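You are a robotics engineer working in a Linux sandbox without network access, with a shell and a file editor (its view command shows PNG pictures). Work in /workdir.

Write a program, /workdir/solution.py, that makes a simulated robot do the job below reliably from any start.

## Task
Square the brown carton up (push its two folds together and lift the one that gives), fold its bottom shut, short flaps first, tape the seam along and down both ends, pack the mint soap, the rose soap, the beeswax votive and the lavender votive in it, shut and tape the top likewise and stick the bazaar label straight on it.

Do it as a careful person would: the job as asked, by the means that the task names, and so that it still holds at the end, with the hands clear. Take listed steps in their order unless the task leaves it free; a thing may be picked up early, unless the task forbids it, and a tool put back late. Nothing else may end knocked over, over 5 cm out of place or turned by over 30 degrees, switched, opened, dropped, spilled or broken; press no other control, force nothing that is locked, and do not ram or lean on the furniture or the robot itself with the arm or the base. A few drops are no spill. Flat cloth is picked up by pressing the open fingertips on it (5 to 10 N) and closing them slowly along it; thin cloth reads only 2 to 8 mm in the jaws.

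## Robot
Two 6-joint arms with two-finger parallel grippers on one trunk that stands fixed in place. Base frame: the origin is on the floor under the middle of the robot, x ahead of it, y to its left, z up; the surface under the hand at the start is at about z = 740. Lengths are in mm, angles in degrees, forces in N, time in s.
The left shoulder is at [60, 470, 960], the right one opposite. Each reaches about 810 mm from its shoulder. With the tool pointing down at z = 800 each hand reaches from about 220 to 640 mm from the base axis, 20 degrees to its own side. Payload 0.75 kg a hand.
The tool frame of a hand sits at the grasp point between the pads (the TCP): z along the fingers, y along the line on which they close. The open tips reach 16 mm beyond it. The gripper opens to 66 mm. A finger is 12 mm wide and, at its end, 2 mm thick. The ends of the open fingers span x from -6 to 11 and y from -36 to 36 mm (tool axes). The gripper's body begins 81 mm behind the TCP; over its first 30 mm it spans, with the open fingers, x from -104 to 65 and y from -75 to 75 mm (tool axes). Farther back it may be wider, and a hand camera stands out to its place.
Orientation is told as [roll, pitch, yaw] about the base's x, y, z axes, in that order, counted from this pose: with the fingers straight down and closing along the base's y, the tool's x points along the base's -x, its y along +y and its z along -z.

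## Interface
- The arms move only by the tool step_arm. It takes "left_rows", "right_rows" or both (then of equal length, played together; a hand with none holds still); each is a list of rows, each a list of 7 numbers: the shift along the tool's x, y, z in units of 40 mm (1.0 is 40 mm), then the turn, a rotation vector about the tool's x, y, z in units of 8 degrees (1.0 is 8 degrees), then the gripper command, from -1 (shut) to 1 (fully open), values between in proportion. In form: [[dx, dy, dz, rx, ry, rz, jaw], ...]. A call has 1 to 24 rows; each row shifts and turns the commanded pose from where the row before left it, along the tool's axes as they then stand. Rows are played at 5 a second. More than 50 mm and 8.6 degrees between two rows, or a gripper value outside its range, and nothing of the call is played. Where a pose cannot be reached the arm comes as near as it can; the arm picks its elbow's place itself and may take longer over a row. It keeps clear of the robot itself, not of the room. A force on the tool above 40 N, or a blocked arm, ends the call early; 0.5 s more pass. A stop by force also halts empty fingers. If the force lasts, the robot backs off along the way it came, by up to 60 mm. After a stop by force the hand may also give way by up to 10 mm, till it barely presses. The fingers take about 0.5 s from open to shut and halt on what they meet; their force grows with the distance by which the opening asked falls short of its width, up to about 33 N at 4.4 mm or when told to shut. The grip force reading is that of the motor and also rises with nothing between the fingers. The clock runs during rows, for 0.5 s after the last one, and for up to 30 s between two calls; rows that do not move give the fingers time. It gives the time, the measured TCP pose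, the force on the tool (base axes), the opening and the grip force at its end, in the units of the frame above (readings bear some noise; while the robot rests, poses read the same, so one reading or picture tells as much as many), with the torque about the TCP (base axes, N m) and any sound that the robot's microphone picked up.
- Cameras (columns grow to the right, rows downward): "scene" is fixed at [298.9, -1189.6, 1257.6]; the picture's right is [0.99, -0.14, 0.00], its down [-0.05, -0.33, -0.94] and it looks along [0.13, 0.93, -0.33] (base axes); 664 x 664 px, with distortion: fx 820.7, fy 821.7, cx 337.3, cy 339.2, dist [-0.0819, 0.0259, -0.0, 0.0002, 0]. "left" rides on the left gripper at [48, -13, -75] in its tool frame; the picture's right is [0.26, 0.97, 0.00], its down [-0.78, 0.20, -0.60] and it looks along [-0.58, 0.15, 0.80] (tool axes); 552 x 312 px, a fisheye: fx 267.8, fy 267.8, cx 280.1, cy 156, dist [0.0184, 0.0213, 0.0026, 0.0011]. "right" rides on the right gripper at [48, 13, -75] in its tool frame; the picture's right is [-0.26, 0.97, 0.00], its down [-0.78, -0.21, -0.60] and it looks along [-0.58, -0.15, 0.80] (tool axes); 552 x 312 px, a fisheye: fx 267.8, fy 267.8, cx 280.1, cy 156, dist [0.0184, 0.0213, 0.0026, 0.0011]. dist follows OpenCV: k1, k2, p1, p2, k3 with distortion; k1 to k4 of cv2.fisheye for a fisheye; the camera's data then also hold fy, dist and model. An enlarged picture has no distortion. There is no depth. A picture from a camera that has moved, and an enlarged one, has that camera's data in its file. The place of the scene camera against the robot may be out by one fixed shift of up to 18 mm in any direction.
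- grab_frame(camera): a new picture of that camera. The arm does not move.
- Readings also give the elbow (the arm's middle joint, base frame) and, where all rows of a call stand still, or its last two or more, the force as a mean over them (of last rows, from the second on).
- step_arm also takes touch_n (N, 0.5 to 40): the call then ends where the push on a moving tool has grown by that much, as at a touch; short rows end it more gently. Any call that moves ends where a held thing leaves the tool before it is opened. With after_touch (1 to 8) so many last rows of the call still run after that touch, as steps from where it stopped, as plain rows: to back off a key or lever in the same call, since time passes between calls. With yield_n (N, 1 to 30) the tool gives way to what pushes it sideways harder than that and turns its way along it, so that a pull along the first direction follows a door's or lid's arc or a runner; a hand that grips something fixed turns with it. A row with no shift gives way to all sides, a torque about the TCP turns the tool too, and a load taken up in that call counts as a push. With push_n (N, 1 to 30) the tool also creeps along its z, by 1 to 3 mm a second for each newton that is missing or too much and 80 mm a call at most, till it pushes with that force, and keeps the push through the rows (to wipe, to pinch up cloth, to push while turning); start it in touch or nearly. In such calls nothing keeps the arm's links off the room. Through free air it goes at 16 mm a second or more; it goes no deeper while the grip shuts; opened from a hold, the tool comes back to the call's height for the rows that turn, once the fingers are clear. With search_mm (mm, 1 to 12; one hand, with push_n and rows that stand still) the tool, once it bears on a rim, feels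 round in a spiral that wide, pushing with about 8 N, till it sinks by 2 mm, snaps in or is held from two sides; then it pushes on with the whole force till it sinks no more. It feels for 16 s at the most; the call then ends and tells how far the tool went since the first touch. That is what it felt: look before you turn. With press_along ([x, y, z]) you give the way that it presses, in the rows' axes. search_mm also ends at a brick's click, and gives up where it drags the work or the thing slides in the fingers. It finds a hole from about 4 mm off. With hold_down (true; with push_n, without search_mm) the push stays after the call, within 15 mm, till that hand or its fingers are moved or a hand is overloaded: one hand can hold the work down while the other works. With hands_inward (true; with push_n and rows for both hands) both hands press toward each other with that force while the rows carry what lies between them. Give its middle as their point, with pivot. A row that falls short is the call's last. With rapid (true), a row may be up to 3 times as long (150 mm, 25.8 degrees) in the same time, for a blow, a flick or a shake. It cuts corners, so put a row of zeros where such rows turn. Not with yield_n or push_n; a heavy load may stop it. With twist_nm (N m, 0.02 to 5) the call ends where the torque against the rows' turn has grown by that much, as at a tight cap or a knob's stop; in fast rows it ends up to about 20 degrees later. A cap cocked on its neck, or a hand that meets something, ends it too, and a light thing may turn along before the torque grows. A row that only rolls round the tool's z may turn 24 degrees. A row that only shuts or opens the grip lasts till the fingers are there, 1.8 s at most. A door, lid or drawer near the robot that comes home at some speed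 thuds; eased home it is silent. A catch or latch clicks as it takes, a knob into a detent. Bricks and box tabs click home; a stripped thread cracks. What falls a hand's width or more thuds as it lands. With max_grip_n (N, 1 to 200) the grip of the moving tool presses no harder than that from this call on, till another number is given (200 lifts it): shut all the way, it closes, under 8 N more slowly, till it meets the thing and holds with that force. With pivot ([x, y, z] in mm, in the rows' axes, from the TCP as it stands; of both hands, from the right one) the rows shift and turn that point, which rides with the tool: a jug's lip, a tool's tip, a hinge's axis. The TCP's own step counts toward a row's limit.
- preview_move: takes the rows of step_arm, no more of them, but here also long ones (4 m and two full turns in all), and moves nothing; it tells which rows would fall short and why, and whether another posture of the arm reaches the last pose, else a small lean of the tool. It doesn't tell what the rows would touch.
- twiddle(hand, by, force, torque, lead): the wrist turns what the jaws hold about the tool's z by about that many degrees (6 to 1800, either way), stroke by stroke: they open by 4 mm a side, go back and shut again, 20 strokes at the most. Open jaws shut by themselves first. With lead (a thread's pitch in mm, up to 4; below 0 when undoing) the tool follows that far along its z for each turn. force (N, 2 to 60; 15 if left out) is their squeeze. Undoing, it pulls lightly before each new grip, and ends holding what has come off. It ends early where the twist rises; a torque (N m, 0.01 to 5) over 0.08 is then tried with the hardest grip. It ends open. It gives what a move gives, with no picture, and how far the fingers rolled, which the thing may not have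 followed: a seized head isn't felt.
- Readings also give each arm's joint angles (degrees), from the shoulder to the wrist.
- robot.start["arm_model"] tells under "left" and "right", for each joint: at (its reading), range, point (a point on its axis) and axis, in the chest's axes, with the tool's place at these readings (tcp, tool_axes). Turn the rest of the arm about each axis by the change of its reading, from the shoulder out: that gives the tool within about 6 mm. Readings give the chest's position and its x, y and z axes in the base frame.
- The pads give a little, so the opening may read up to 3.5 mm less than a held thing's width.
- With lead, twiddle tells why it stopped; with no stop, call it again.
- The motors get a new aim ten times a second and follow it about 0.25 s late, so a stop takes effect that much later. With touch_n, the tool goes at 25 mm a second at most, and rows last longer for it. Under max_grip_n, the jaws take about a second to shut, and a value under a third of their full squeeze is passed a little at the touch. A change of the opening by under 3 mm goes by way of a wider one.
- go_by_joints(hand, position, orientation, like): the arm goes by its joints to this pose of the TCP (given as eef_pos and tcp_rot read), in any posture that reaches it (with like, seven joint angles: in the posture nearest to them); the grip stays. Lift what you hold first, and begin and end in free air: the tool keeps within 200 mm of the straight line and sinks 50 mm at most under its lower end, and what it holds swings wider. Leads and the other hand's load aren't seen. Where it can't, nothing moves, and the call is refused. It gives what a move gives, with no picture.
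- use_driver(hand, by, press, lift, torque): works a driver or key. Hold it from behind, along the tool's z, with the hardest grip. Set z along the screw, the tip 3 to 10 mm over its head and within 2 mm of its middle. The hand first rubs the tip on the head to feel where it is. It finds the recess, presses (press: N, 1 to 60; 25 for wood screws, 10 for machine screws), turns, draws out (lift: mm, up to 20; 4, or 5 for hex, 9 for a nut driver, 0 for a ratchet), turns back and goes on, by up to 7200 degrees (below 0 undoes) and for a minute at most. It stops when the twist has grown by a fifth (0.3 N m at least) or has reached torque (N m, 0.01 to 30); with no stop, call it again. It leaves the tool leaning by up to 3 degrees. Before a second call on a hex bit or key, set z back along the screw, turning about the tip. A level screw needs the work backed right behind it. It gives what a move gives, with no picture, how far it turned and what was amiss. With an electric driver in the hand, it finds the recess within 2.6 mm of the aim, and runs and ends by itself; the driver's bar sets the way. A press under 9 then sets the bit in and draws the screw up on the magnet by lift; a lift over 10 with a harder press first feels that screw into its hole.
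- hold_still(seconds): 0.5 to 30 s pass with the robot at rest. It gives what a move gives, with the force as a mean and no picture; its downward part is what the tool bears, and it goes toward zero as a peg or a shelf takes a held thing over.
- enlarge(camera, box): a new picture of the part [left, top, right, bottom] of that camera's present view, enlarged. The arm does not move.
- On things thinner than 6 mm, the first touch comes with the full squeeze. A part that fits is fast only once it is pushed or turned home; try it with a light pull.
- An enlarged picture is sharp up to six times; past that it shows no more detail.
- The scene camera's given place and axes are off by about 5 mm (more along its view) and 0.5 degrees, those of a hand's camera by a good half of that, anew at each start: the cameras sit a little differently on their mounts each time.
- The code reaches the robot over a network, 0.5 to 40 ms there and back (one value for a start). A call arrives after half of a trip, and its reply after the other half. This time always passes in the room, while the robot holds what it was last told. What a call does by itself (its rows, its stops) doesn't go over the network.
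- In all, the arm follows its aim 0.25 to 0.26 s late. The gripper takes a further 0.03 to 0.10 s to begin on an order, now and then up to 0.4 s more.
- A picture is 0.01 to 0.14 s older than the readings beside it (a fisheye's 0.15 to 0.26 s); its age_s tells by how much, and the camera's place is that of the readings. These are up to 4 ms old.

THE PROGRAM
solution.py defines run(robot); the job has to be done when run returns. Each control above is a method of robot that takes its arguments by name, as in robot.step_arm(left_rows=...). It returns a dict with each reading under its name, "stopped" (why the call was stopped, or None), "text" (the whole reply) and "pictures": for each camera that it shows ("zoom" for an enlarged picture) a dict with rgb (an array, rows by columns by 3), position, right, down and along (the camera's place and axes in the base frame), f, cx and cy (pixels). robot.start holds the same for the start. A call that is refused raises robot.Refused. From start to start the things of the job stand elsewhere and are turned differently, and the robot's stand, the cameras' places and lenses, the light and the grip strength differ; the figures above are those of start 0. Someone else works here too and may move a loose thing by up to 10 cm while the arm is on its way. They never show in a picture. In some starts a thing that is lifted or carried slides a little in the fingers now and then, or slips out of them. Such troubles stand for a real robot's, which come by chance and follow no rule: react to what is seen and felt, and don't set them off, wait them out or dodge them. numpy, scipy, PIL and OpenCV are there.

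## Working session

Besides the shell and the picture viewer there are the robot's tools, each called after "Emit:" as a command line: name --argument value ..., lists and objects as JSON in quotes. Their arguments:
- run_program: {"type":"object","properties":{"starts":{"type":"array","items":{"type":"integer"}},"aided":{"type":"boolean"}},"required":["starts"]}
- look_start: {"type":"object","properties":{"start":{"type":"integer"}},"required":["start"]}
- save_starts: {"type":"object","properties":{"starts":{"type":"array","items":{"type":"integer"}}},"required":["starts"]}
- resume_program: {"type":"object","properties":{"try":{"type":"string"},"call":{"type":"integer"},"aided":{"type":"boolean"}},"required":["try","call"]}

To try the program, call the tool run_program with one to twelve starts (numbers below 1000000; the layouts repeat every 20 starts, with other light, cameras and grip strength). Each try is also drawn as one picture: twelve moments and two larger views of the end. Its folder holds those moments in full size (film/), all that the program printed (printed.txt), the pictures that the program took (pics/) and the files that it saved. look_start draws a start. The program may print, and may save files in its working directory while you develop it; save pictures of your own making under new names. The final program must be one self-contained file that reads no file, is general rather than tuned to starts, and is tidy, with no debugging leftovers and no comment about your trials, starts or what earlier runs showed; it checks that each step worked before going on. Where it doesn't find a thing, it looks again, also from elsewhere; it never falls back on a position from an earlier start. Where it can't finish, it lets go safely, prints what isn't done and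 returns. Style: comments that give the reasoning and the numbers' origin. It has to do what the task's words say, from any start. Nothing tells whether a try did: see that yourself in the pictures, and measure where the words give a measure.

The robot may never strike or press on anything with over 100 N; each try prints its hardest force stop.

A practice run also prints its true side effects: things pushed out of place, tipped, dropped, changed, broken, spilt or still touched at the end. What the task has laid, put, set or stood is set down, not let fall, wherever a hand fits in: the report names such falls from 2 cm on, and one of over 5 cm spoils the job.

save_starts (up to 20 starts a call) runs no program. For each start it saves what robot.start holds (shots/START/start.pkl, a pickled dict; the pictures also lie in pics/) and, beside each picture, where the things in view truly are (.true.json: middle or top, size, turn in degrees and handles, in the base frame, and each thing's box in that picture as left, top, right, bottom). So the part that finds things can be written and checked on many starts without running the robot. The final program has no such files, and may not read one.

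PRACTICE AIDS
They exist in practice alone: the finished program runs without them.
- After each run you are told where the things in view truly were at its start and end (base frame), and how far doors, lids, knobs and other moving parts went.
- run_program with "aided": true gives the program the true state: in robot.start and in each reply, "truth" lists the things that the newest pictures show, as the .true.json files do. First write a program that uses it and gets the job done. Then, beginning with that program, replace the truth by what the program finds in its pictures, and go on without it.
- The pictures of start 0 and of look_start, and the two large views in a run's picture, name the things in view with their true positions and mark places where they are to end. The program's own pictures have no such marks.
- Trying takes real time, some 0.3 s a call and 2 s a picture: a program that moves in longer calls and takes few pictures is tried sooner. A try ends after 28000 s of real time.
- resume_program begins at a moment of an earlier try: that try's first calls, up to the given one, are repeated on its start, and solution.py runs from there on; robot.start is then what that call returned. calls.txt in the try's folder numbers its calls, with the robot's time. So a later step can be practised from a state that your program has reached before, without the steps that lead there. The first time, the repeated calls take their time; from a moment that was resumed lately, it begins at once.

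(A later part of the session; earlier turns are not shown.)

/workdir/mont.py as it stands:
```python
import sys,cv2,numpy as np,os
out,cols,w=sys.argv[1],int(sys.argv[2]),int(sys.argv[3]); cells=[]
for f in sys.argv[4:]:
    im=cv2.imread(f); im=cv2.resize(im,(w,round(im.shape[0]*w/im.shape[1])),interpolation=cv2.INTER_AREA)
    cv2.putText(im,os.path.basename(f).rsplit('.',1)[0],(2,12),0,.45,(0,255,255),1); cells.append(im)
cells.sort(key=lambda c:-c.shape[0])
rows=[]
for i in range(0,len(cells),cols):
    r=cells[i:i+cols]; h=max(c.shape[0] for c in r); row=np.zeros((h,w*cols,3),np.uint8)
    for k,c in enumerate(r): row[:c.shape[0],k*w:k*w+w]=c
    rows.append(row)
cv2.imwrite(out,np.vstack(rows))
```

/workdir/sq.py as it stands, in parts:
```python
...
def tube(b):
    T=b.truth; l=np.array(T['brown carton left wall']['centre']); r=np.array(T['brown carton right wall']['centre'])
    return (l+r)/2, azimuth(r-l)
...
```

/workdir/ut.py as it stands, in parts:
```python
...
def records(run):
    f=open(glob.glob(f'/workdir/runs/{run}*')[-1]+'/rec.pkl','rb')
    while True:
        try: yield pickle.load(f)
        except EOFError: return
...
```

```bash
cd /workdir && cat src/mot.py src/box.py
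```

```text
class Trouble(Exception):
    """A step that cannot go on; the message tells what was seen or felt."""


# Half the dead band of each joint in degrees: how far friction lets it trail its command.
DEAD_BAND = vec(0.14, 0.62, 0.4, 0.2, 0.22, 0.2)
SAG = vec(0, -0.8, -0.42, 0, 0, 0)      # and what the arm's own weight adds to that
STIFF = vec(72, 330, 280, 40, 80, 20)      # each joint's stiffness, N m a radian
ROW_MM, ROW_DEG = 36.0, 6.2          # a row's limits (50 mm, 8.6 degrees), less room for that lead
OPEN, SHUT = 66.0, 0.0
Row = namedtuple("Row", "p R jaw push q", defaults=(None, None))


def nearest_posture(hand, p, R, q):
    found = [a for a in postures(hand, p, R) if np.all(a > Q_LOW + 1) and np.all(a < Q_HIGH - 1)]
    return min(found, key=lambda a: np.abs(a - q).sum()) if found else None


def between(poses, mm=40.0, deg=8.0):
    """The poses with others filled in along the straight legs."""
    out = [poses[0]]
    for (p0, R0), (p1, R1) in zip(poses, poses[1:]):
        n = math.ceil(max(np.linalg.norm(p1 - p0) / mm, np.linalg.norm(rotvec(R0.T @ R1)) / deg, 0.1))
        out += [(p0 + (p1 - p0) * k / n, blend(R0, R1, k / n)) for k in range(1, n + 1)]
    return out


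def best_posture(hand, poses):
    """(strain, first posture) of the easier way of the wrist through the poses; strain is inf if neither does."""
    best, dense = (math.inf, None), between(poses)
    for first in postures(hand, *dense[0]):
        q, strain = first, 0.0
        for p, R in dense:
            new = min(postures(hand, p, R), key=lambda a: np.abs(a - q).sum(), default=None)
            if new is None or np.abs(new - q).max() > 40 or np.any((new < Q_LOW + 4) | (new > Q_HIGH - 4)):
                break
            q = new
            # A stretched elbow and a straight wrist are where the arm follows worst.
            strain = max(strain, (45 - q[2]) / 15, (28 - abs(q[4])) / 15, 0.2 * (q[4] < 0))
        else:
            best = min(best, (strain, first), key=lambda a: a[0])
    return best


class Arm:
    """What one arm was last told: the wanted pose, and the command that leads it by the friction."""

    def __init__(self, hand, reply):
        self.hand = hand
        self.bias = SAG.copy()
        self.push = np.zeros(3)
        self.load = np.zeros((0, 4))
        self.jaw = min(OPEN, reply[hand + "_opening"])
        self.read(reply)
        self.restart(*self.neutral())

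    def neutral(self):
        """The command that would hold the tool where it stands."""
        q = nearest_posture(self.hand, self.at, self.axes, self.joints)
        return links(self.hand, (self.joints if q is None else q) + self.bias)[2:]

    def read(self, reply):
        h = self.hand
        self.at, self.axes = np.array(reply[h + "_eef_pos"], float), from_rpy(reply[h + "_tcp_rot"])
        self.joints = np.delete(np.array(reply[h + "_joint angles"], float), 2)
        self.force = np.array(reply.get(h + "_mean force", reply[h + "_wrist_force"]), float)
        self.opening = reply[h + "_opening"]

    def restart(self, p, R):
        """The command is known to be this pose; what is wanted is where the tool stands."""
        self.sent = (np.array(p, float), R)
        self.p, self.R, self.q = self.at.copy(), self.axes.copy(), self.joints.copy()
        q = nearest_posture(self.hand, *self.sent, self.joints)
        self.lead = np.zeros(6) if q is None else np.clip((q - self.joints - self.bias) / DEAD_BAND, -1, 1)

    def resync(self):
        """After a move through free air: the command must be the one that leaves the tool here."""
        q = nearest_posture(self.hand, self.at, self.axes, self.joints)
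        self.sent = links(self.hand, (self.joints if q is None else q) + self.bias + self.lead * DEAD_BAND)[2:]

    def plan(self, way, speed, spin):
        """Straight legs through the waypoints (p, R, jaw), each of which may be None, as rows."""
        p0, R0, jaw, rows = self.p, self.R, self.jaw, []
        for w in way:
            p, R, j = (*w, None, None)[:3]
            p, R = p0 if p is None else np.array(p, float), R0 if R is None else R
            jaw = jaw if j is None else j
            v = rotvec(R0.T @ R)
            n = max(1, math.ceil(np.linalg.norm(p - p0) / min(ROW_MM, speed / 5) - 1e-6),
                    math.ceil(np.linalg.norm(v) / min(ROW_DEG, spin / 5) - 1e-6))
            rows += [Row(p0 + (p - p0) * k / n, R0 @ from_rotvec(v * k / n), jaw) for k in range(1, n + 1)]
            p0, R0 = p, R
        return rows

    def balls(self, jaw=None):
        width = max(self.jaw, self.opening) if jaw is None else jaw
        return np.vstack([hand_balls(self.hand, width), self.load])

    def glide(self, start, goal, jaw, speed, spin):
        """Rows that turn all joints evenly to a posture, which also passes the wrist's dead point."""
        poses = [links(self.hand, start + (goal - start) * t)[2:] for t in np.linspace(0, 1, 41)]
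        cost = [max(np.linalg.norm(b[0] - a[0]) / min(ROW_MM, speed / 5),
                    np.linalg.norm(rotvec(a[1].T @ b[1])) / min(ROW_DEG, spin / 5),
                    np.abs(goal - start).max() / 40 / 12, 1e-6) for a, b in zip(poses, poses[1:])]
        total = np.concatenate([[0], np.cumsum(cost)])
        ts = np.interp(np.linspace(0, total[-1], math.ceil(total[-1]) + 1)[1:], total, np.linspace(0, 1, 41))
        return [Row(*links(self.hand, q)[2:], jaw, q=q) for q in (start + (goal - start) * t for t in ts)]

    def commands(self, rows):
        """Each wanted pose with the command for it, or Trouble where the arm cannot follow."""
        q0, lead, out = self.q, self.lead, []
        for p, R, jaw, push, q in rows:
            push = self.push if push is None else push
            q = nearest_posture(self.hand, p, R, q0) if q is None else q
            if q is None or np.abs(q - q0).max() > 45:
                raise Trouble(f"the {self.hand} arm cannot reach {np.round(p)} that way")
            lead = np.clip(lead + (q - q0) / 0.12, -1, 1)
            points, dirs = links(self.hand, q)[:2]
            load = np.degrees(np.cross(dirs, p - points) @ push / 1000 / STIFF)
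            out.append(dict(p=p, R=R, q=q, jaw=jaw, lead=lead, push=push,
                            sent=links(self.hand, q + self.bias + lead * DEAD_BAND + load)[2:]))
            q0 = q
        return out

    def rows(self, steps):
        (p0, R0), out = self.sent, []
        for s in steps:
            p, R = s["sent"]
            shift, spin = R0.T @ (p - p0), rotvec(R0.T @ R)
            shift *= min(1, 49.5 / max(np.linalg.norm(shift), 1e-9))
            spin *= min(1, 8.5 / max(np.linalg.norm(spin), 1e-9))
            p0, R0 = s["sent"] = p0 + R0 @ shift, R0 @ from_rotvec(spin)
            out.append([float(a) for a in (*shift / 40, *spin / 8, np.clip(s["jaw"] / 33 - 1, -1, 1))])
        return out

    def played(self, steps, stop):
        last = steps[-1]
        if not stop:
            self.p, self.R, self.q, self.lead, self.sent = (last[k] for k in ("p", "R", "q", "lead", "sent"))
            self.jaw, self.push = last["jaw"], last["push"]
            return
        row = re.search(r"row (\d+)", stop)
        k = min(int(row.group(1)), len(steps)) - 1 if row else len(steps) - 1
        self.jaw = steps[k]["jaw"]
        if "measured one" in stop:
            return self.restart(*self.neutral())
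        (p0, R0), (p1, R1) = self.sent if k == 0 else steps[k - 1]["sent"], steps[k]["sent"]
        d = p1 - p0
        t = np.dot(self.neutral()[0] - p0, d) / np.dot(d, d) if np.dot(d, d) > 0.01 else 1.0
        self.restart(p0 + d * t, R0 @ from_rotvec(rotvec(R0.T @ R1) * np.clip(t, 0, 1)))


class Body:
    """The robot's calls, with both arms' poses kept in the base frame."""

    def __init__(self, robot):
        self.robot = robot
        self.room = Room()
        self.arms = {h: Arm(h, robot.start) for h in SIDE}
        self.left, self.right = self.arms["left"], self.arms["right"]

    def call(self, name, **arguments):
        reply = getattr(self.robot, name)(**arguments)
        if "left_eef_pos" in reply:
            for arm in self.arms.values():
                arm.read(reply)
        return reply

    def play(self, rows, **options):
        """Plays wanted poses, row by row, for one hand or both. Returns why it stopped, if it did."""
        n = max(map(len, rows.values()))
        steps = {h: self.arms[h].commands(r + r[-1:] * (n - len(r))) for h, r in rows.items()}
        for i in range(0, n, 24):
            part = {h: s[i:i + 24] for h, s in steps.items()}
            lists = {h + "_rows": self.arms[h].rows(s) for h, s in part.items()}
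            stop = self.call("step_arm", **lists, **options)["stopped"]
            for h, s in part.items():
                self.arms[h].played(s, stop)
            if stop:
                return stop
        return None

    def move(self, hand, *way, speed=150.0, spin=31.0, **options):
        return self.play({hand: self.arms[hand].plan(way, speed, spin)}, **options)

    def move_both(self, left, right, speed=150.0, spin=31.0, **options):
        return self.play({"left": self.left.plan(left, speed, spin),
                          "right": self.right.plan(right, speed, spin)}, **options)

    def other(self, hand):
        arm = self.left if hand == "right" else self.right
        points, radii = arm_balls(arm.hand, arm.q, arm.balls())
        return points[0], radii

    def go(self, hand, p, R, jaw=None, like=None, speed=180.0, spin=31.0):
        """Goes to a pose through free air, round what stands in the room."""
        arm = self.arms[hand]
        jaw = arm.jaw if jaw is None else jaw
        q = nearest_posture(hand, np.array(p, float), R, arm.q if like is None else like)
        way = q is not None and self.room.route(hand, arm.q, q, arm.balls(max(jaw, arm.opening)), self.other(hand))
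        if not way:
            raise Trouble(f"the {hand} arm finds no way to {np.round(p)}")
        legs = zip([arm.q] + way, way)
        return self.play({hand: [row for a, b in legs for row in arm.glide(a, b, jaw, speed, spin)]})

    def swing(self, hand, p, R, like=None):
        """Goes by the joints, which also makes the command known exactly."""
        arm = self.arms[hand]
        q = nearest_posture(hand, np.array(p, float), R, arm.q if like is None else like)
        if q is None:
            raise Trouble(f"the {hand} arm cannot reach {np.round(p)}")
        stop = self.call("go_by_joints", hand=hand, position=[float(a) for a in p],
                         orientation=[float(a) for a in to_rpy(R)],
                         like=[float(a) for a in np.insert(q, 2, 0)])["stopped"]
        if stop:
            arm.restart(*arm.neutral())
        else:
            arm.restart(p, R)
            arm.p, arm.R, arm.q = np.array(p, float), R, q
        return stop

    def settle(self, *hands, within=1.5):
        """In free air: takes out what is left between the wanted pose and the readings."""
        for _ in range(3):
            rows = {}
            for arm in (self.arms[h] for h in hands):
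                if np.linalg.norm(arm.p - arm.at) > within:
                    error = arm.q - arm.joints
                    off = np.abs(error) > 0.12
                    # Only a joint that was pulled the right way and fell short shows a lasting load.
                    arm.bias += np.where(off & (arm.lead * error > 0), np.clip(error, -1, 1), 0)
                    arm.lead = np.where(off, np.sign(error), arm.lead)
                    rows[arm.hand] = [Row(arm.p, arm.R, arm.jaw)]
            if not rows:
                return
            self.play(rows)

    def feel(self, ways, reach, step=3.0, lag=3.5):
        """Steps each hand along its way till it is held up; returns the hands that were.

        Friction makes the force reading jump by 10 N in free air, so a touch is told by the tool
        falling behind its command instead. A hand that touches is left pressing by about lag mm.
        """
        going, held, free = dict(ways), set(), {h: [] for h in ways}
        for _ in range(math.ceil(reach / step)):
            before = {h: self.arms[h].at.copy() for h in going}
            if self.play({h: [Row(self.arms[h].p + d * step, self.arms[h].R, self.arms[h].jaw)]
                          for h, d in going.items()}):
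                return held | set(going)
            for h, d in list(going.items()):
                arm = self.arms[h]
                behind = np.dot(arm.p - arm.at, d)
                if np.dot(arm.at - before[h], d) > 0.45 * step:
                    free[h].append(behind)
                elif behind > lag + np.median(free[h][-3:] or [7.0]):
                    held.add(h)
                    del going[h]
            if not going:
                break
        return held

    def look(self, camera="scene", box=None):
        if box is None:
            return View(self.call("grab_frame", camera=camera)["pictures"][camera])
        return View(self.call("enlarge", camera=camera, box=[int(a) for a in box])["pictures"]["zoom"])


def sind(deg):
    return math.sin(math.radians(deg))


def cosd(deg):
    return math.cos(math.radians(deg))


def tcp(tip, R):
    """The tool's place when the fingertips' middle is at tip."""
    return tip - R[:, 2] * 16


LONG, WIDE, WALL, FLAP, BOARD = 220.0, 150.0, 101.0, 75.0, 3.4


class Carton:
    """The standing carton. Side k faces heading(yaw + 90 k): the even ones are the ends, with the short flaps."""

    def __init__(self, p, yaw, rim):
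        self.p, self.yaw, self.rim = vec(p[0], p[1], 0), yaw, rim
        self.folds = [0.0] * 4       # each upper flap's angle from upright, inward

    def out(self, k):
        return heading(self.yaw + 90 * k)

    def hinge(self, k):
        return self.p + self.out(k) * (WIDE if k % 2 else LONG) / 2 + Z * (self.rim - (0 if k % 2 else BOARD))

    def on_flap(self, k, angle, r):
        """The point on the outer face of a flap at r from its hinge."""
        o = self.out(k)
        return self.hinge(k) + r * (Z * cosd(angle) - o * sind(angle)) + BOARD * (o * cosd(angle) + Z * sind(angle))

    def flap_box(self, k, angle):
        R = turn(Z, self.yaw + 90 * k) @ turn(Y, -angle)
        return Box(self.hinge(k) + R @ vec(BOARD / 2, 0, FLAP / 2), R, vec(BOARD, LONG if k % 2 else WIDE, FLAP) / 2)

    def boxes(self):
        found = {f"carton flap {k}": self.flap_box(k, self.folds[k]) for k in range(4)}
        for k in range(4):
            centre = self.hinge(k) * vec(1, 1, 0) + Z * (self.rim + TABLE_Z) / 2
            found[f"carton wall {k}"] = block(centre, self.yaw + 90 * k,
                                              (2 * BOARD, LONG if k % 2 else WIDE, self.rim - TABLE_Z))
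        return found


def follow(hand, poses, q):
    """The postures along the poses from q on."""
    qs = []
    for p, R in between(poses):
        q = min(postures(hand, p, R), key=lambda a: np.abs(a - q).sum())
        qs.append(q)
    return np.array(qs)


def pick(body, hand, ways, jaw=SHUT, skip=(), enough=25.0, other=None):
    """Of several (poses, merit), the one the arm follows best and with most room: (worth, gap, poses, posture)."""
    best = (-math.inf, -math.inf, None, None)
    for poses, merit in ways:
        strain, q = best_posture(hand, poses)
        if q is not None and merit + enough - 20 * strain > best[0]:
            gaps = body.room.gaps(hand, follow(hand, poses, q), body.arms[hand].balls(jaw), other, skip)
            gap = min(g.min() for g in gaps.values())
            best = max(best, (merit + min(gap, enough) - 20 * strain, gap, poses, q), key=lambda a: a[0])
    return best
```

```bash
cd /workdir && cat src/kin.py src/cam.py src/room.py src/dev.py
```

```text
import math
import re
from collections import namedtuple
import numpy as np
import cv2
from scipy.spatial.transform import Rotation as Rot

X, Y, Z = np.eye(3)
DOWN = np.diag([-1.0, 1.0, -1.0])      # the tool's axes at roll = pitch = yaw = 0
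SIDE = {"left": 1.0, "right": -1.0}


def vec(*a):
    return np.array(a, float)


def unit(v):
    v = np.asarray(v, float)
    return v / np.linalg.norm(v)


def turn(axis, deg):
    return Rot.from_rotvec(unit(axis) * math.radians(deg)).as_matrix()


def rotvec(R):
    return np.degrees(Rot.from_matrix(R).as_rotvec())


def from_rotvec(v):
    return Rot.from_rotvec(np.radians(v)).as_matrix()


def from_rpy(rpy):
    return Rot.from_euler("xyz", rpy, degrees=True).as_matrix() @ DOWN


def to_rpy(R):
    return Rot.from_matrix(R @ DOWN).as_euler("xyz", degrees=True)


def heading(deg):
    return vec(math.cos(math.radians(deg)), math.sin(math.radians(deg)), 0)


def azimuth(v):
    return math.degrees(math.atan2(v[1], v[0]))


def wrap(deg, period=360.0):
    return (deg + period / 2) % period - period / 2


def aim(az, lean, roll=0.0):
    """Tool axes with the fingers leaning from straight down toward azimuth az, then rolled."""
    return turn(Z, az) @ turn(Y, -lean) @ DOWN @ turn(Z, roll)


def blend(R0, R1, t):
    return R0 @ from_rotvec(rotvec(R0.T @ R1) * t)


def axes(z, y):
    """Tool axes from the fingers' direction and, as near as can be, the closing line."""
    z = unit(z)
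    y = unit(y - z * np.dot(y, z))
    return np.column_stack([np.cross(y, z), y, z])


# Link lengths and joint ranges as arm_model gives them.
UPPER, UPPER_BEND, FORE, HAND = math.hypot(60, 300), math.degrees(math.atan2(60, 300)), 300.0, 199.8
Q_LOW, Q_HIGH = vec(-175, -104, 2, -175, -105, -175), vec(175, 70, 178, 175, 126, 175)


def shoulder(hand):
    return vec(60, 470 * SIDE[hand], 960)


def links(hand, q):
    """Points on, and directions of, the six joint axes; and the tool's pose."""
    s = -SIDE[hand]
    R1 = turn(Z, s * q[0])
    R2 = R1 @ turn(Y, q[1])
    elbow = shoulder(hand) + R2 @ vec(60, 0, 300)
    R3 = R2 @ turn(Y, q[2] - 90)
    wrist = elbow + R3 @ X * FORE
    R4 = R3 @ turn(X, s * q[3])
    R5 = R4 @ turn(Y, q[4])
    R = R5 @ turn(X, s * q[5]) @ turn(Y, -90) @ DOWN
    points = np.array([shoulder(hand), shoulder(hand), elbow, wrist, wrist, wrist])
    dirs = np.array([s * Z, R1 @ Y, R1 @ Y, s * R3 @ X, R4 @ Y, s * R5 @ X])
    return points, dirs, wrist + R[:, 2] * HAND, R


def postures(hand, p, R):
    """Joint angles (elbow up, both ways of the wrist) for a tool pose; none if out of reach."""
    s = -SIDE[hand]
    w = p - R[:, 2] * HAND - shoulder(hand)
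    d = np.linalg.norm(w)
    if not 60 < d < UPPER + FORE:
        return []
    rise = math.degrees(math.atan2(w[2], math.hypot(w[0], w[1])))
    at_shoulder = math.degrees(math.acos((UPPER ** 2 + d * d - FORE ** 2) / (2 * UPPER * d)))
    at_elbow = math.degrees(math.acos((UPPER ** 2 + FORE ** 2 - d * d) / (2 * UPPER * FORE)))
    q1, q2, q3 = azimuth(w), 90 - rise - at_shoulder - UPPER_BEND, 180 - at_elbow + UPPER_BEND
    M = (turn(Z, q1) @ turn(Y, q2 + q3 - 90)).T @ R @ DOWN @ turn(Y, 90)
    b = math.degrees(math.acos(np.clip(M[0, 0], -1, 1)))
    a, c = math.degrees(math.atan2(M[1, 0], -M[2, 0])), math.degrees(math.atan2(M[0, 1], M[0, 2]))
    return [vec(s * q1, q2, q3, s * a, b, s * c),
            vec(s * q1, q2, q3, s * wrap(a + 180), -b, s * wrap(c + 180))]


class View:
    """A picture with its camera: turns points of the base frame into pixels and pixels into rays."""

    def __init__(self, pic):
        self.rgb = np.ascontiguousarray(pic["rgb"])
        self.p = np.array(pic["position"], float)
        u, _, vt = np.linalg.svd(np.column_stack([pic["right"], pic["down"], pic["along"]]))
        self.R = u @ vt
        self.f = vec(pic["f"], pic.get("fy") or pic["f"])
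        self.c = vec(pic["cx"], pic["cy"])
        self.model = pic.get("model")
        self.k = np.array(pic["dist"], float) if self.model else np.zeros(5)

    def _bend(self, a):
        k, a2 = self.k, a * a
        if self.model == "fisheye":
            return a * (1 + a2 * (k[0] + a2 * (k[1] + a2 * (k[2] + a2 * k[3]))))
        return a * (1 + a2 * (k[0] + a2 * (k[1] + a2 * k[4])))

    def pixels(self, points):
        c = (np.asarray(points, float) - self.p) @ self.R
        r = np.maximum(np.hypot(c[..., 0], c[..., 1]), 1e-9)
        if self.model == "fisheye":
            a = np.minimum(np.arctan2(r, c[..., 2]), 1.5)
        else:
            a = np.minimum(r / np.maximum(c[..., 2], 1e-6), 1.2 if self.model else 50)
        return c[..., :2] * (self._bend(a) / r)[..., None] * self.f + self.c

    def rays(self, pixels):
        m = (np.asarray(pixels, float) - self.c) / self.f
        r = np.maximum(np.hypot(m[..., 0], m[..., 1]), 1e-9)
        a = r.copy()
        for _ in range(8):
            a -= (self._bend(a) - r) * 1e-4 / (self._bend(a + 1e-4) - self._bend(a))
        if self.model != "fisheye":
            a = np.arctan(a)
        return np.concatenate([m * (np.sin(a) / r)[..., None], np.cos(a)[..., None]], -1) @ self.R.T

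    def on_level(self, pixels, z):
        d = self.rays(pixels)
        return self.p + d * ((z - self.p[2]) / np.minimum(d[..., 2], -1e-3))[..., None]


Box = namedtuple("Box", "p R half")
TABLE_Z = 740.0


def block(centre, yaw, size):
    return Box(np.array(centre, float), turn(Z, yaw), np.array(size, float) / 2)


def hand_balls(hand, jaw):
    """Balls (x, y, z, radius) in the tool's frame that cover the hand."""
    balls = [(48, -13 * SIDE[hand], -75, 18), (-55, 0, -125, 22), (-92, 10, -112, 27), (-92, -10, -112, 27),
             (0, 0, -130, 35), (0, 0, -165, 33), (0, 0, -200, 38)]
    for s in (-1, 1):
        y = jaw / 2
        balls += [(2, s * (y + 1), 10, 6), (2, s * (y + 4), -6, 11), (0, s * (y + 5), -72, 16)]
        for x in (-1, 1):
            balls += [(7 * x, s * (y + 10), -28, 12), (16 * x, s * (y + 13), -52, 14),
                      (18 * x, s * 20, -96, 18), (12 * x, s * 58, -96, 18)]
    return np.array(balls, float)


def spins(axis, deg):
    return Rot.from_rotvec(np.radians(deg)[:, None] * axis).as_matrix()


def arm_balls(hand, qs, carried):
    """Centres and radii of the balls round an arm and what it carries, for many postures at once."""
    qs, s = np.atleast_2d(qs), -SIDE[hand]
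    R1 = spins(Z, s * qs[:, 0])
    elbow = shoulder(hand) + R1 @ spins(Y, qs[:, 1]) @ vec(60, 0, 300)
    R3 = R1 @ spins(Y, qs[:, 1] + qs[:, 2] - 90)
    wrist = elbow + R3[:, :, 0] * FORE
    R = R3 @ spins(X, s * qs[:, 3]) @ spins(Y, qs[:, 4]) @ spins(X, s * qs[:, 5]) @ turn(Y, -90) @ DOWN
    on_hand = (wrist + R[:, :, 2] * HAND)[:, None] + carried[:, :3] @ R.transpose(0, 2, 1)
    on_arm = np.stack([elbow + (wrist - elbow) * t for t in np.arange(0, 0.9, 1 / 7)], 1)
    return np.concatenate([on_hand, on_arm], 1), np.concatenate([carried[:, 3], np.full(7, 36.0)])


def box_gaps(box, points):
    d = np.abs((points - box.p) @ box.R) - box.half
    return np.linalg.norm(np.maximum(d, 0), axis=-1) + np.minimum(d.max(-1), 0)


class Room(dict):
    """The things to keep clear of, as boxes by name."""

    def __init__(self):
        super().__init__(table=block((600, 0, TABLE_Z - 200), 0, (2000, 3000, 400)),
                         stand=block((-128, 0, 633), 0, (600, 1400, 400)))

    def gaps(self, hand, qs, carried, other=None, skip=()):
        """The least gap to each thing (and to the other arm's balls), for each posture."""
        points, radii = arm_balls(hand, qs, carried)
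        found = {name: (box_gaps(box, points) - radii).min(1) for name, box in self.items()
                 if not name.startswith(tuple(skip))}
        if other is not None:
            apart = np.linalg.norm(points[:, :, None] - other[0], axis=-1) - radii[:, None] - other[1]
            found["other arm"] = apart.min((1, 2))
        return found

    def route(self, hand, start, goal, carried, other, margin=28.0):
        """Postures to pass through from start to goal with that margin, which dwindles only near the ends."""
        weight = vec(1, 1, 0.8, 0.3, 0.45, 0.25)
        ends = np.array([start, goal])
        at_ends = np.array(list(self.gaps(hand, ends, carried, other).values()))
        end_points = arm_balls(hand, ends, carried)[0]

        def free(qs):
            gaps = np.array(list(self.gaps(hand, qs, carried, other).values()))
            away = np.linalg.norm(arm_balls(hand, qs, carried)[0][:, None] - end_points, axis=-1).max(-1)
            return np.all(gaps >= np.minimum(margin, (at_ends[:, None] - 3 + 0.15 * away).min(-1)), axis=0)

        def length(*qs):
            return sum(np.linalg.norm((b - a) * weight) for a, b in zip(qs, qs[1:]))

        def joined(a, b):
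            return free(np.linspace(a, b, int(length(a, b) / 1.5) + 2)).all()

        if joined(start, goal):
            return [goal]
        rng = np.random.default_rng(0)
        for spread in (10, 20, 35):
            vias = start + (goal - start) * rng.uniform(-0.1, 1.1, (300, 1)).clip(0, 1)
            vias = np.clip(vias + rng.normal(0, spread, (300, 6)), Q_LOW + 5, Q_HIGH - 5)
            vias = sorted(vias[free(vias)], key=lambda q: length(start, q, goal))[:80]
            firsts, lasts = [], []
            for q in vias:
                reached, leads_on = joined(start, q), joined(q, goal)
                if reached and leads_on:
                    return [q, goal]
                firsts += [q] * int(reached)
                lasts += [q] * int(leads_on)
            for a, b in sorted(((a, b) for a in firsts for b in lasts), key=lambda w: length(start, *w, goal))[:80]:
                if joined(a, b):
                    return [a, b, goal]
        return None


import pickle
np.set_printoptions(suppress=True, linewidth=200, precision=1)
LOG = open('log.txt', 'w')
def log(*a): print(*a, file=LOG, flush=True)
class Dev(Body):
    def __init__(s, robot):
        s.n = 0; s.truth = {}; s.r = robot.start; s.fresh=set()
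        for t in robot.start.get('truth') or []: s.truth[t['name']] = t
        s.scene = View(robot.start['pictures']['scene']) if 'scene' in robot.start.get('pictures', {}) else None
        super().__init__(robot)
        for h,a in s.arms.items():
            if robot.start[h+'_gripper_force']>5 and a.opening<60: a.jaw=0
    def call(s, name, **k):
        s.n += 1
        r = super().call(name, **k)
        if 'left_eef_pos' in r: s.r = r
        pickle.dump((s.n,name,k,{a:x for a,x in r.items() if a not in('pictures','arm_model')}),REC); REC.flush()
        if r.get('pictures'): s.fresh=set(t['name'] for t in r.get('truth') or [])
        for t in r.get('truth') or []: s.truth[t['name']] = t
        if r.get('stopped'): log(f'  [{s.n}] STOP', r['stopped'][:75], s.left.at if 'left_rows' in k else '', s.right.at if 'right_rows' in k else '')
        for l in r['text'].split('\n'):
            if any(w in l for w in ('sound', 'heard', 'microphone', 'short')): log(f'  [{s.n}]', l[:200])
        return r
    def feel(s, ways, *a, **k):
        s.trace = {h: [] for h in ways}; s.ways = ways
        r = super().feel(ways, *a, **k)
        for h in ways: log(f'[{s.n}] feel', h, h in r, s.arms[h].at, 'lag', np.array(s.trace[h]), 'F', s.arms[h].force)
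        s.trace = None
        return r
    trace = None
    def play(s, rows, **k):
        r = super().play(rows, **k)
        if s.trace:
            for h in rows:
                if h in s.trace: s.trace[h].append(np.dot(s.arms[h].p - s.arms[h].at, s.ways[h]))
        return r
    def show(s, tag='', hands=SIDE):
        for h in hands:
            a = s.arms[h]
            log(f"[{s.n}] {tag} {h[0]} p={a.at} e={a.at - a.p} F={a.force} o={a.opening} q={a.joints.round(0).astype(int)}")
    def snap(s, name, centre=None, half=230, cam='scene'):
        if cam == 'scene' and centre is not None:
            if s.scene is None: s.scene = s.look()
            c = s.scene.pixels(centre); r = s.scene.f[0] * half / np.linalg.norm(s.scene.p - centre)
            r = min(r, 331); c = np.clip(c, r, 663 - r)
            v = s.look('scene', [c[0] - r, c[1] - r, c[0] + r, c[1] + r])
        else:
            v = s.look(cam)
        cv2.imwrite(f's{s.n:03d}_{name}.jpg', v.rgb[..., ::-1])
        return v
    def carton(s, tag=''):
        c = s.truth.get('brown carton')
        short = lambda n: ''.join(w[0] for w in n.split()[2:])
        log(f'[{s.n}] {tag}', ' '.join(f"{short(n)}={t['now']:.0f}" for n, t in sorted(s.truth.items()) if 'now' in t and n in s.fresh),
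            (c['centre'], c['yaw'], c['tilt']) if c and 'brown carton' in s.fresh else '')
    def world(s, carton=True):
        """obstacles from the truth"""
        for n,t in s.truth.items():
            if 'size' in t and 'centre' in t and 'carton' not in n and 'gun' not in n: s.room[n]=block(t['centre'],t['yaw'],np.maximum(t['size'],4))
        if 'red tape gun' in s.truth and s.truth['red tape gun']['centre'][2]<790:
            t=s.truth['red tape gun']; s.room['gun']=block(t['centre'],t['yaw'],(307,125,58))
REC=open('rec.pkl','wb')
```

```bash
cd /workdir && cat sq.py gunx.py; cat mk.sh last.sh; ls runs; ls runs/032*
```

```text
def square(b,top=134):
    L,Rr=b.left,b.right
    az=b.truth['brown carton inside']['yaw']; u=heading(az); w=vec(-u[1],u[0],0)
    F=np.array(b.truth['brown carton back wall']['centre'])-u*260; F[2]=740
    C=lambda a,bb,z: F+u*a+w*bb+Z*z
    RL=aim(az,45,-90); RR=aim(az+180,32,90)
    b.move_both([(None,None,0)],[(None,None,0)])
    b.swing('left',tcp(C(0,-5,70),RL),RL); b.swing('right',tcp(C(392,-5,70),RR),RR)
    b.move_both([(tcp(C(0,-5,24),RL),)],[(tcp(C(392,-5,14),RR),)])
    b.feel({'right':-Z},30,step=2,lag=2)
    zr=Rr.at[2]
    at=lambda p,z: vec(p[0],p[1],z)
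    b.move('right',(at(Rr.p,zr+12),),(at(Rr.p,zr+7),),speed=40)
    b.move('left',(tcp(C(-8,-5,14),RL),))
    b.feel({'left':-Z},30,step=2,lag=2)
    if not b.feel({'right':-u},60,step=4,lag=3): raise Trouble('no fold')
    Rr.p=at(Rr.at,Rr.p[2]); P0=Rr.p.copy(); L0=L.at+L.R[:,2]*16
    arc=lambda t: P0+u*150*(cosd(t)-1)+Z*150*(sind(t)-.035)
    def push(f,*ts):
        d=unit(arc(ts[-1])-L.p); L.push=d*f*.7; Rr.push=-d*f
        b.move_both([(L.p,),(L.p,)],[(arc(t),) for t in ts]+[(arc(ts[-1]),)],speed=60); b.show((f,ts[-1])); b.look('right'); b.carton()
    push(5,2); push(5,12); push(13,12); push(7,16,20); push(4,30,40);  push(1,50,60); push(0,70,80,90)
    b.move('right',(arc(90)-Z*2,))
    b.move('left',(L.p+Z*8-u*5,),(L.p-u*60+Z*90,),speed=80); b.look('right'); b.carton()
    b.move('right',*[(arc(t)-Z*2,) for t in np.linspace(90,top,6)],(None,),speed=50); b.snap('over',C(110,0,70),220); b.carton(); b.show()
    b.move('right',*[(arc(t)-Z*1.5,) for t in np.linspace(top,90,6)],(arc(90)+Z*40,),speed=50); b.snap('rel',C(110,0,70),220); b.carton()
def tube(b):
    T=b.truth; l=np.array(T['brown carton left wall']['centre']); r=np.array(T['brown carton right wall']['centre'])
    return (l+r)/2, azimuth(r-l)
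def carry(b,poses,f=5,speed=90):
    """poses: (left tip middle, left R, right tip, right R) waypoints"""
    rows={'left':[],'right':[]}
    for a,c in zip(poses,poses[1:]):
        n=max(1,math.ceil(max(np.linalg.norm(c[0]-a[0])*5/speed,np.linalg.norm(c[2]-a[2])*5/speed,np.linalg.norm(rotvec(a[1].T@c[1]))/5,np.linalg.norm(rotvec(a[3].T@c[3]))/5)))
        for k in range(1,n+1):
            t=k/n; l=a[0]+(c[0]-a[0])*t; r=a[2]+(c[2]-a[2])*t; Rl=blend(a[1],c[1],t); Rr=blend(a[3],c[3],t); d=unit(r-l)
            rows['left'].append(Row(tcp(l,Rl),Rl,b.left.jaw,d*f)); rows['right'].append(Row(tcp(r,Rr),Rr,b.right.jaw,-d*f))
    return b.play(rows)
def tip(a): return a.p+a.R[:,2]*16
def part(b,n): return np.array(b.truth['brown carton '+n]['centre'],float)
def stand(b,goal,gaz):
    L,Rr=b.left,b.right; b.look()
    az=b.truth['brown carton']['yaw']; u=heading(az); w=heading(az+90)
    P=part(b,'back bottom flap')
    H=vec(P[0]+20,min(P[1],-130),1025); G=vec(*goal,1000)+heading(gaz+90)*75
    def way(roll): return [(P-w*70+Z*100,aim(az+90,85,roll)),(P-w*70,aim(az+90,85,roll)),(P,aim(az+90,85,roll)),(P+Z*50,aim(az+90,85,roll)),(P+(H-P)*.8,aim(az+90,55,roll)),(H,aim(az+90,-5,roll)),(G,aim(gaz+90,-5,roll)),(G-Z*44,aim(gaz+90,-5,roll))]
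    opts=[(*best_posture('right',way(r)),r) for r in (90,-90)]; log(opts)
    _,q,roll=min(opts,key=lambda a:a[0]); W=way(roll)
    b.world(); b.room['carton']=block((part(b,'back wall')+b.truth['brown carton']['centre'])/2,az,(250,251,157))
    b.move('left',(L.p+Z*100+Y*60,))
    b.go('right',*W[0],jaw=60,like=q); b.move('right',W[1],W[2],speed=100); b.snap('pre',P,220)
    b.move('right',(None,None,0),(None,),(None,)); b.show('pinch',['right']); b.snap('pinch',P,220); b.carton()
    b.move('right',W[3],speed=80); b.snap('lift',P,260); b.carton()
    b.move('right',W[4],W[5],speed=100); b.snap('hang',H-Z*100,260); b.carton()
    b.move('right',W[6],speed=100); b.snap('over',G-Z*100,260); b.carton()
    b.move('right',W[7],speed=40); b.snap('down',G-Z*100,260); b.carton(); b.show('down',['right'])
    b.move('right',(None,None,40),(None,),(G+Z*40,)); b.snap('stands',G-Z*100,260); b.carton()
    for n in ('left wall','right wall','front wall','back wall'):
        if 'brown carton '+n in b.truth: log(n,part(b,n))

def carton_truth(b,rim):
    b.look(); b.world()
    T=b.truth; f=np.array(T['brown carton']['centre']); bk=part(b,'back wall')
    c=Carton((f+bk)/2,wrap(T['brown carton']['yaw']-150,180)+150,rim); b.room.update(c.boxes()); log('carton',c.p,c.yaw); return c
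def fold_pair(b,c,sides,top,r=50):
    plan={}
    for hand,k in sides.items():
        tips=[c.on_flap(k,c.folds[k],r)+c.out(k)*22+Z*40,c.on_flap(k,c.folds[k],r)+c.out(k)*22]+[c.on_flap(k,a,r) for a in np.linspace(c.folds[k],top,7)]
        ways=[([(tcp(t,R),R) for t in tips],-abs(d)/10) for d in (-80,-60,-40,-20,0,20,40,60,80) for lean in (15,30,45) for roll in (0,90,-90,180) for R in [aim(azimuth(-c.out(k))+d,lean,roll)]]
        # the pushed flap must be met by the tip only
        plan[hand]=pick(b,hand,ways,skip=(f'carton flap {k}',))
        R=plan[hand][2][0][1]; log(hand,plan[hand][:2],plan[hand][3],'az',azimuth(R[:,2]),'lean',math.degrees(math.acos(-R[2,2])))
    for hand,(_,_,poses,q) in plan.items(): b.go(hand,*poses[0],jaw=0,like=q)
    P={h:plan[h][2] for h in plan}; M=c.p+Z*c.rim
    for i,j in ((1,2),(2,5),(5,7),(7,9)):
        b.move_both(P['left'][i:j],P['right'][i:j],speed=60); b.snap('f',M,200); b.carton(); b.show()
    b.move_both([(b.left.p+Z*60,)],[(b.right.p+Z*60,)],speed=60); b.snap('up',M,200); b.carton()
BETA=35
def gun_axes(m,phi):
    f=math.radians(phi); a=-Z*math.cos(f)+m*math.sin(f); c=-Z*math.sin(f)-m*math.cos(f)
    return np.column_stack([a,c,np.cross(a,c)])
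GRIP=vec(-48,-17.3,-5); ROLLER=vec(141.5,-50.5,0)
def gun_tcp(P,m,phi):
    G=gun_axes(m,phi); return P+G@(GRIP-ROLLER), G@aim(0,BETA+4)
def take_gun(b,G,yaw):
    Rr=b.right; A=turn(Z,yaw); p=G+A@GRIP; R=aim(yaw,BETA)
    b.swing('right',p-R[:,2]*70+Z*30,R)
    b.move('right',(p-R[:,2]*50,None,50),(p,),speed=80)
    b.move('right',(None,None,0),(None,),(None,),(None,)); b.show('grip',['right'])
    b.move('right',(Rr.p+Z*150,),speed=80)
def guninfo(b,tag=''):
    t=b.truth['red tape gun']; log(f'[{b.n}] gun',tag,t['centre'],t['yaw'],t['tilt'],t['handles'],'red tape gun' in b.fresh,[ (n,x) for n,x in b.truth.items() if 'tape' in n and n!='red tape gun' and n in b.fresh])
#!/bin/bash
cat src/kin.py src/cam.py src/room.py src/mot.py src/box.py src/dev.py "$@" > solution.py; python3 -m py_compile solution.py && echo ok
#!/bin/bash
rm -f pics/a.png; D=$(ls -d runs/* | tail -1); date +%H:%M; echo $D; cat $D/log.txt; grep -A30 Traceback $D/printed.txt | tail -5
ls $D/s*.jpg >/dev/null 2>&1 && python3 mont.py pics/a.png ${1:-4} ${2:-480} $D/s*.jpg
002_start0
003_start0
004_start0
005_start0
006_start0
007_start0
008_start2
008_start3
009_start0
010_start0
011_start0
012_start0
013_start0
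014_start18
015_start13
016_start13
017_start13
018_start13
019_start13
020_start13
021_start13
022_start13
023_start13
024_start13
025_start13
026_start13
027_start13
028_start13
029_start13
030_start13
031_start13
032_start13
calls.txt
film
film.png
log.txt
pics
printed.txt
rec.pkl
s006_f.jpg
s008_f.jpg
s010_f.jpg
s012_f.jpg
s014_up.jpg
solution.py
```

```bash
cd /workdir && ./last.sh 3 520; cat runs/032*/printed.txt | tail -20
```

```text
19:11
runs/032_start13
carton [431.5 -94.5   0. ] 155.0
left (np.float64(5.803529677994661), np.float64(7.803529677994661)) [ 68.2  21.4  73.9 -13.5  57.5 117.7] az -45.00000000000001 lean 29.999999999999993
right (np.float64(-18.123273248950085), np.float64(-10.123273248950087)) [20.6 26.9 71.8 42.1 59.1 20.5] az 75.00000000000003 lean 45.0
[6]  bbf=-1 btf=0 bw=101 fbf=0 lbf=0 ltf=0 lw=79 rbf=-0 rtf=-0 rw=79 ([476.0, -32.0, 866.0], 155.0, 90)
[6]  l p=[301.  -31.4 979.6] e=[-2.1  0.2  3.1] F=[-1.  -1.6  4.3] o=0.0 q=[ 69  22  80 -16  51 121]
[6]  r p=[ 553.1 -164.3  984.4] e=[ 1.8 -1.6 10.5] F=[1.1 1.3 3.6] o=0.1 q=[20 28 76 45 54 15]
[8]  bbf=-2 btf=0 bw=132 fbf=-1 lbf=5 ltf=0 lw=48 rbf=5 rtf=-0 rw=48 ([497.0, -26.0, 866.0], 177.0, 90)
[8]  l p=[345.4 -54.  970.1] e=[-5.3 -0.2  1.5] F=[-6.  12.4 -2.6] o=0.0 q=[ 65  31  68 -12  54 114]
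[8]  r p=[ 509.8 -146.   974.3] e=[ 6.1 -5.5  8.2] F=[13.6  3.7 -0.4] o=0.1 q=[25 22 88 47 47 14]
[10]  bbf=-0 btf=-0 bw=148 fbf=-1 lbf=1 ltf=0 lw=32 rbf=2 rtf=-0 rw=32 ([495.0, -41.0, 866.0], -171.0, 90)
[10]  l p=[365.  -62.3 945.3] e=[-3.7 -0.1  1.2] F=[-7.4 12.4 -0.7] o=0.0 q=[ 63  35  65 -11  52 113]
[10]  r p=[ 492.1 -136.5  953.8] e=[ 6.4 -4.4 12.3] F=[ 2.4 -0.5  5. ] o=0.1 q=[27 21 93 51 42 10]
[12]  bbf=0 btf=-0 bw=150 fbf=-1 lbf=1 ltf=0 lw=30 rbf=1 rtf=-0 rw=30 ([487.0, -40.0, 867.0], -166.0, 90)
[12]  l p=[369.  -62.9 915.5] e=[-0.8 -0.2  2.9] F=[ 0.9 -1.5  3.8] o=0.0 q=[ 63  37  67 -12  48 114]
[12]  r p=[ 490.2 -133.   925.6] e=[ 5.6 -1.4 15.6] F=[ 3.4 -0.9  7.6] o=0.1 q=[27 24 96 56 40  4]
[14]  bbf=0 bw=147 fbf=-1 ftf=-0 lbf=1 ltf=0 lw=33 rbf=1 rtf=-0 rw=33 ([476.0, -44.0, 906.0], -161.0, 84)
```

View /workdir/pics/a.png

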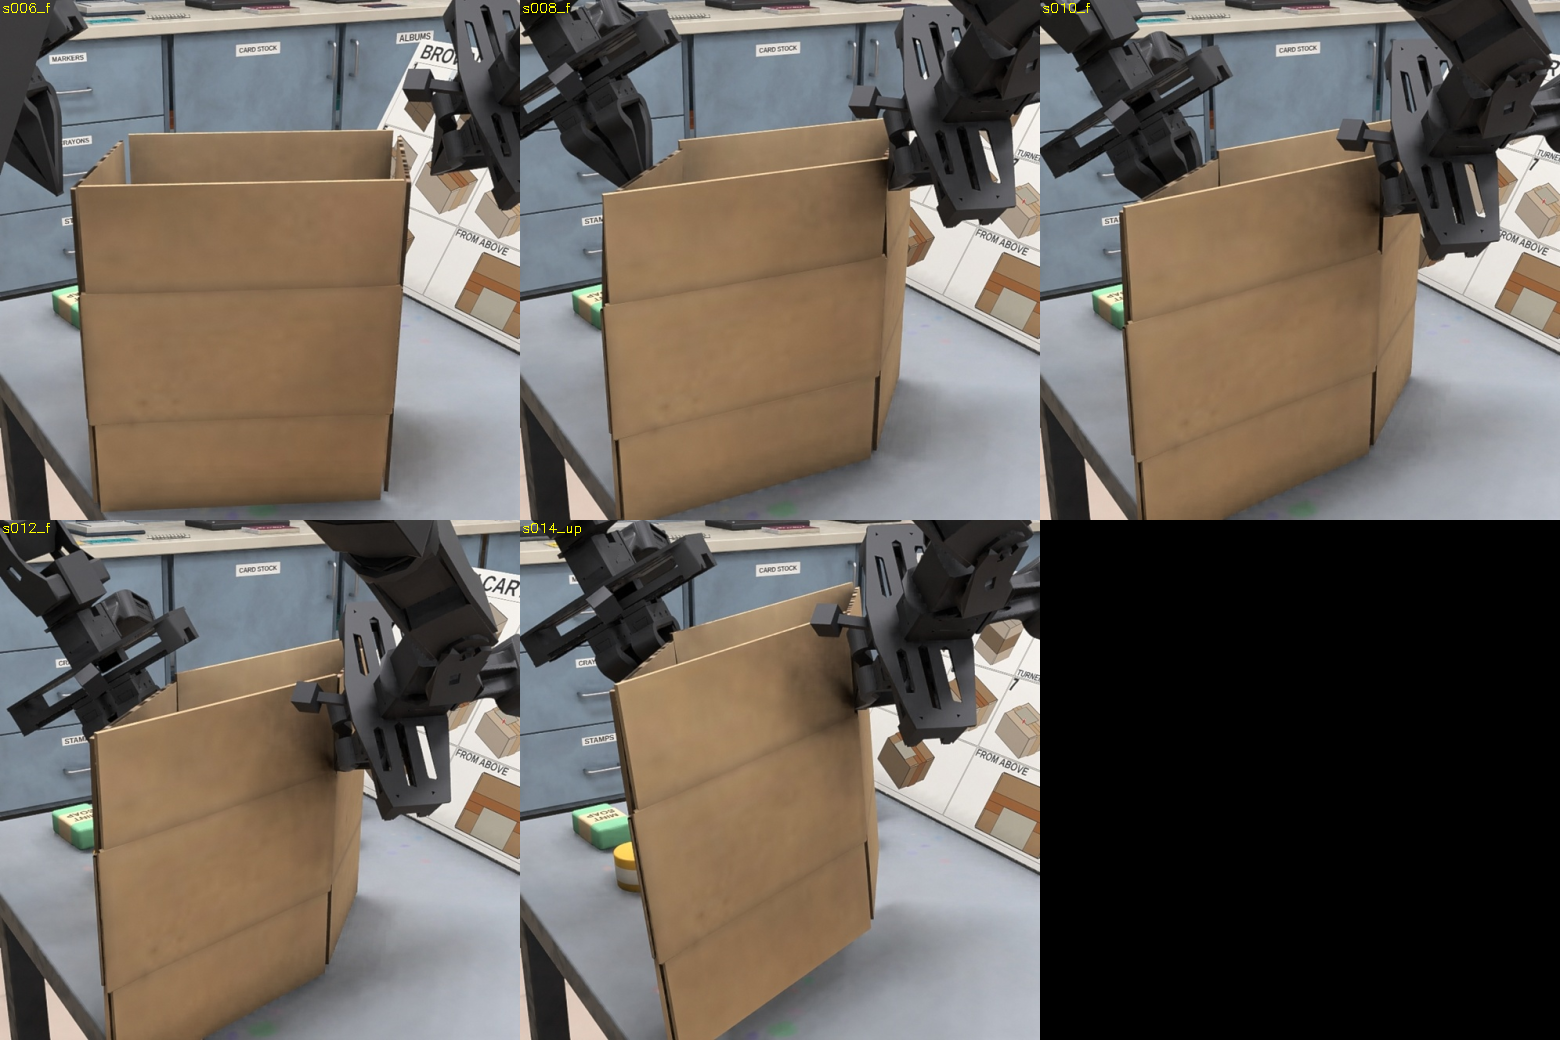

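View /workdir/start0/pics/000_scene.png

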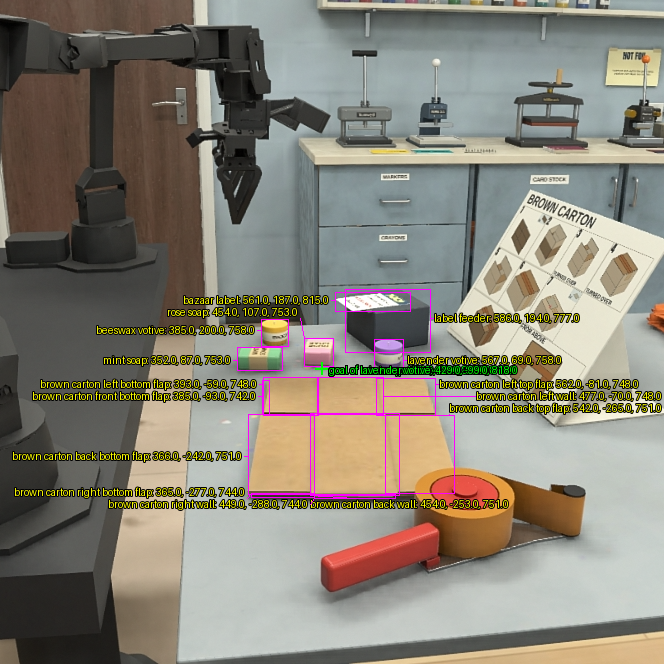

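```bash
cd /workdir
cat dry.py; cat ut.py; python3 - <<'E'
import sys; sys.path.insert(0,'.')
from ut import *
R=records('032')
for t in R[0][3]['truth']:
    if 'carton' in t['name']: print({k:v for k,v in t.items() if k!='box'})
E
```

```text
"""dry.py START: runs solution.py on a kinematic mock (no contacts) to catch reach errors."""
import sys,os,pickle,runpy,numpy as np
from ut import *
s=int(sys.argv[1]); st=pickle.load(open(f'/workdir/shots/{s}/start.pkl','rb')); st['truth']=list(truth(s).values())
st['truth'].append(dict(name='red tape gun',centre=[504,-451,769],yaw=10,tilt=0,handles=[]))
for t in st['truth']:
    if os.environ.get('T') and t['name'] in eval(os.environ['T']): t['centre']=eval(os.environ['T'])[t['name']]
st['truth'].append(dict(name='brown carton',centre=[460,-40,742],yaw=-90,tilt=0))
if len(sys.argv)>3:
    T={t['name']:t for t in st['truth']}
    for n,name,kw,r in records(sys.argv[2]):
        if n<=int(sys.argv[3]):
            T.update({t['name']:t for t in r.get('truth') or []}); st.update({k:x for k,x in r.items() if k!='truth'})
    st['truth']=list(T.values())
os.makedirs('/tmp/dry',exist_ok=True); os.chdir('/tmp/dry')
G=runpy.run_path('/workdir/solution.py'); G=G['run'].__globals__
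class Mock:
    class Refused(Exception): pass
    def __init__(m):
        m.start=st; m.t=0; m.n=0
        m.q={h:np.delete(np.array(st[h+'_joint angles']),2) for h in SIDE}
        m.c={h:links(h,m.q[h]+G['SAG'])[2:] for h in SIDE}; m.j={h:st[h+'_opening'] for h in SIDE}
    def reply(m,**k):
        r=dict(st); r['pictures']={}; r['text']=''; r['stopped']=None; r['t']=m.t; m.n+=1
        for h in SIDE:
            p,R=links(h,m.q[h])[2:]
            r[h+'_eef_pos']=p; r[h+'_tcp_rot']=to_rpy(R); r[h+'_joint angles']=np.insert(m.q[h],2,0); r[h+'_opening']=m.j[h]
        r.update(k); return r
    def step_arm(m,**k):
        for h in SIDE:
            for row in k.get(h+'_rows',[]):
                p,R=m.c[h]; m.c[h]=p+R@np.array(row[:3])*40,R@from_rotvec(np.array(row[3:6])*8); m.j[h]=(row[6]+1)*33
                q=G['nearest_posture'](h,*m.c[h],m.q[h])
                if q is not None: m.q[h]=q-G['SAG']
        m.t+=.5+.2*len(k.get('left_rows') or k.get('right_rows')); return m.reply()
    def go_by_joints(m,hand,position,orientation,like):
        m.c[hand]=np.array(position),from_rpy(orientation); m.q[hand]=np.delete(like,2); m.t+=3; return m.reply()
    def grab_frame(m,camera): return m.reply(pictures={camera:st['pictures'][camera]})
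    def enlarge(m,camera,box): return m.reply(pictures={'zoom':st['pictures'][camera]})
    def hold_still(m,seconds): return m.reply()
def feel(self,ways,reach,*a,**k):
    self.play({h:self.arms[h].plan([(self.arms[h].p+d*reach*.5,)],100,30) for h,d in ways.items()}); return set(ways)
G['Body'].feel=feel
m=Mock(); G['run'](m); print('dry ok',m.n,'calls',round(m.t),'s')
import json,glob,pickle,sys,numpy as np,cv2
exec(open('/workdir/src/kin.py').read()); exec(open('/workdir/src/cam.py').read())
np.set_printoptions(suppress=True,linewidth=200,precision=1)
def load(stem):
    d=json.load(open(stem+'.json')); d['rgb']=cv2.imread(stem+'.png')[...,::-1]; return View(d)
def truth(s):
    T={}
    for f in glob.glob(f'/workdir/shots/{s}/pics/*.true.json'):
        d=json.load(open(f))
        for t in (d if isinstance(d,list) else d['things']): T[t['name']]=t
    return T
def rectify(v,O,a,b,ra,rb,k):
    jj,ii=np.meshgrid(np.arange(ra[0],ra[1],1/k),np.arange(rb[1],rb[0],-1/k))
    px=v.pixels(O+jj[...,None]*a+ii[...,None]*b).astype(np.float32)
    return cv2.remap(np.ascontiguousarray(v.rgb[...,::-1]),px[...,0],px[...,1],cv2.INTER_CUBIC)
def records(run):
    f=open(glob.glob(f'/workdir/runs/{run}*')[-1]+'/rec.pkl','rb')
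    while True:
        try: yield pickle.load(f)
        except EOFError: return
def torques(r,h):
    q=np.delete(np.array(r[h+'_joint angles']),2); pts,dirs,p,R=links(h,q)
    return q,np.cross(dirs,p-pts)@np.array(r[h+'_wrist_force'])/1000+dirs@np.array(r[h+'_torque'])Traceback (most recent call last):
  File "<stdin>", line 4, in <module>
TypeError: 'generator' object is not subscriptable
```

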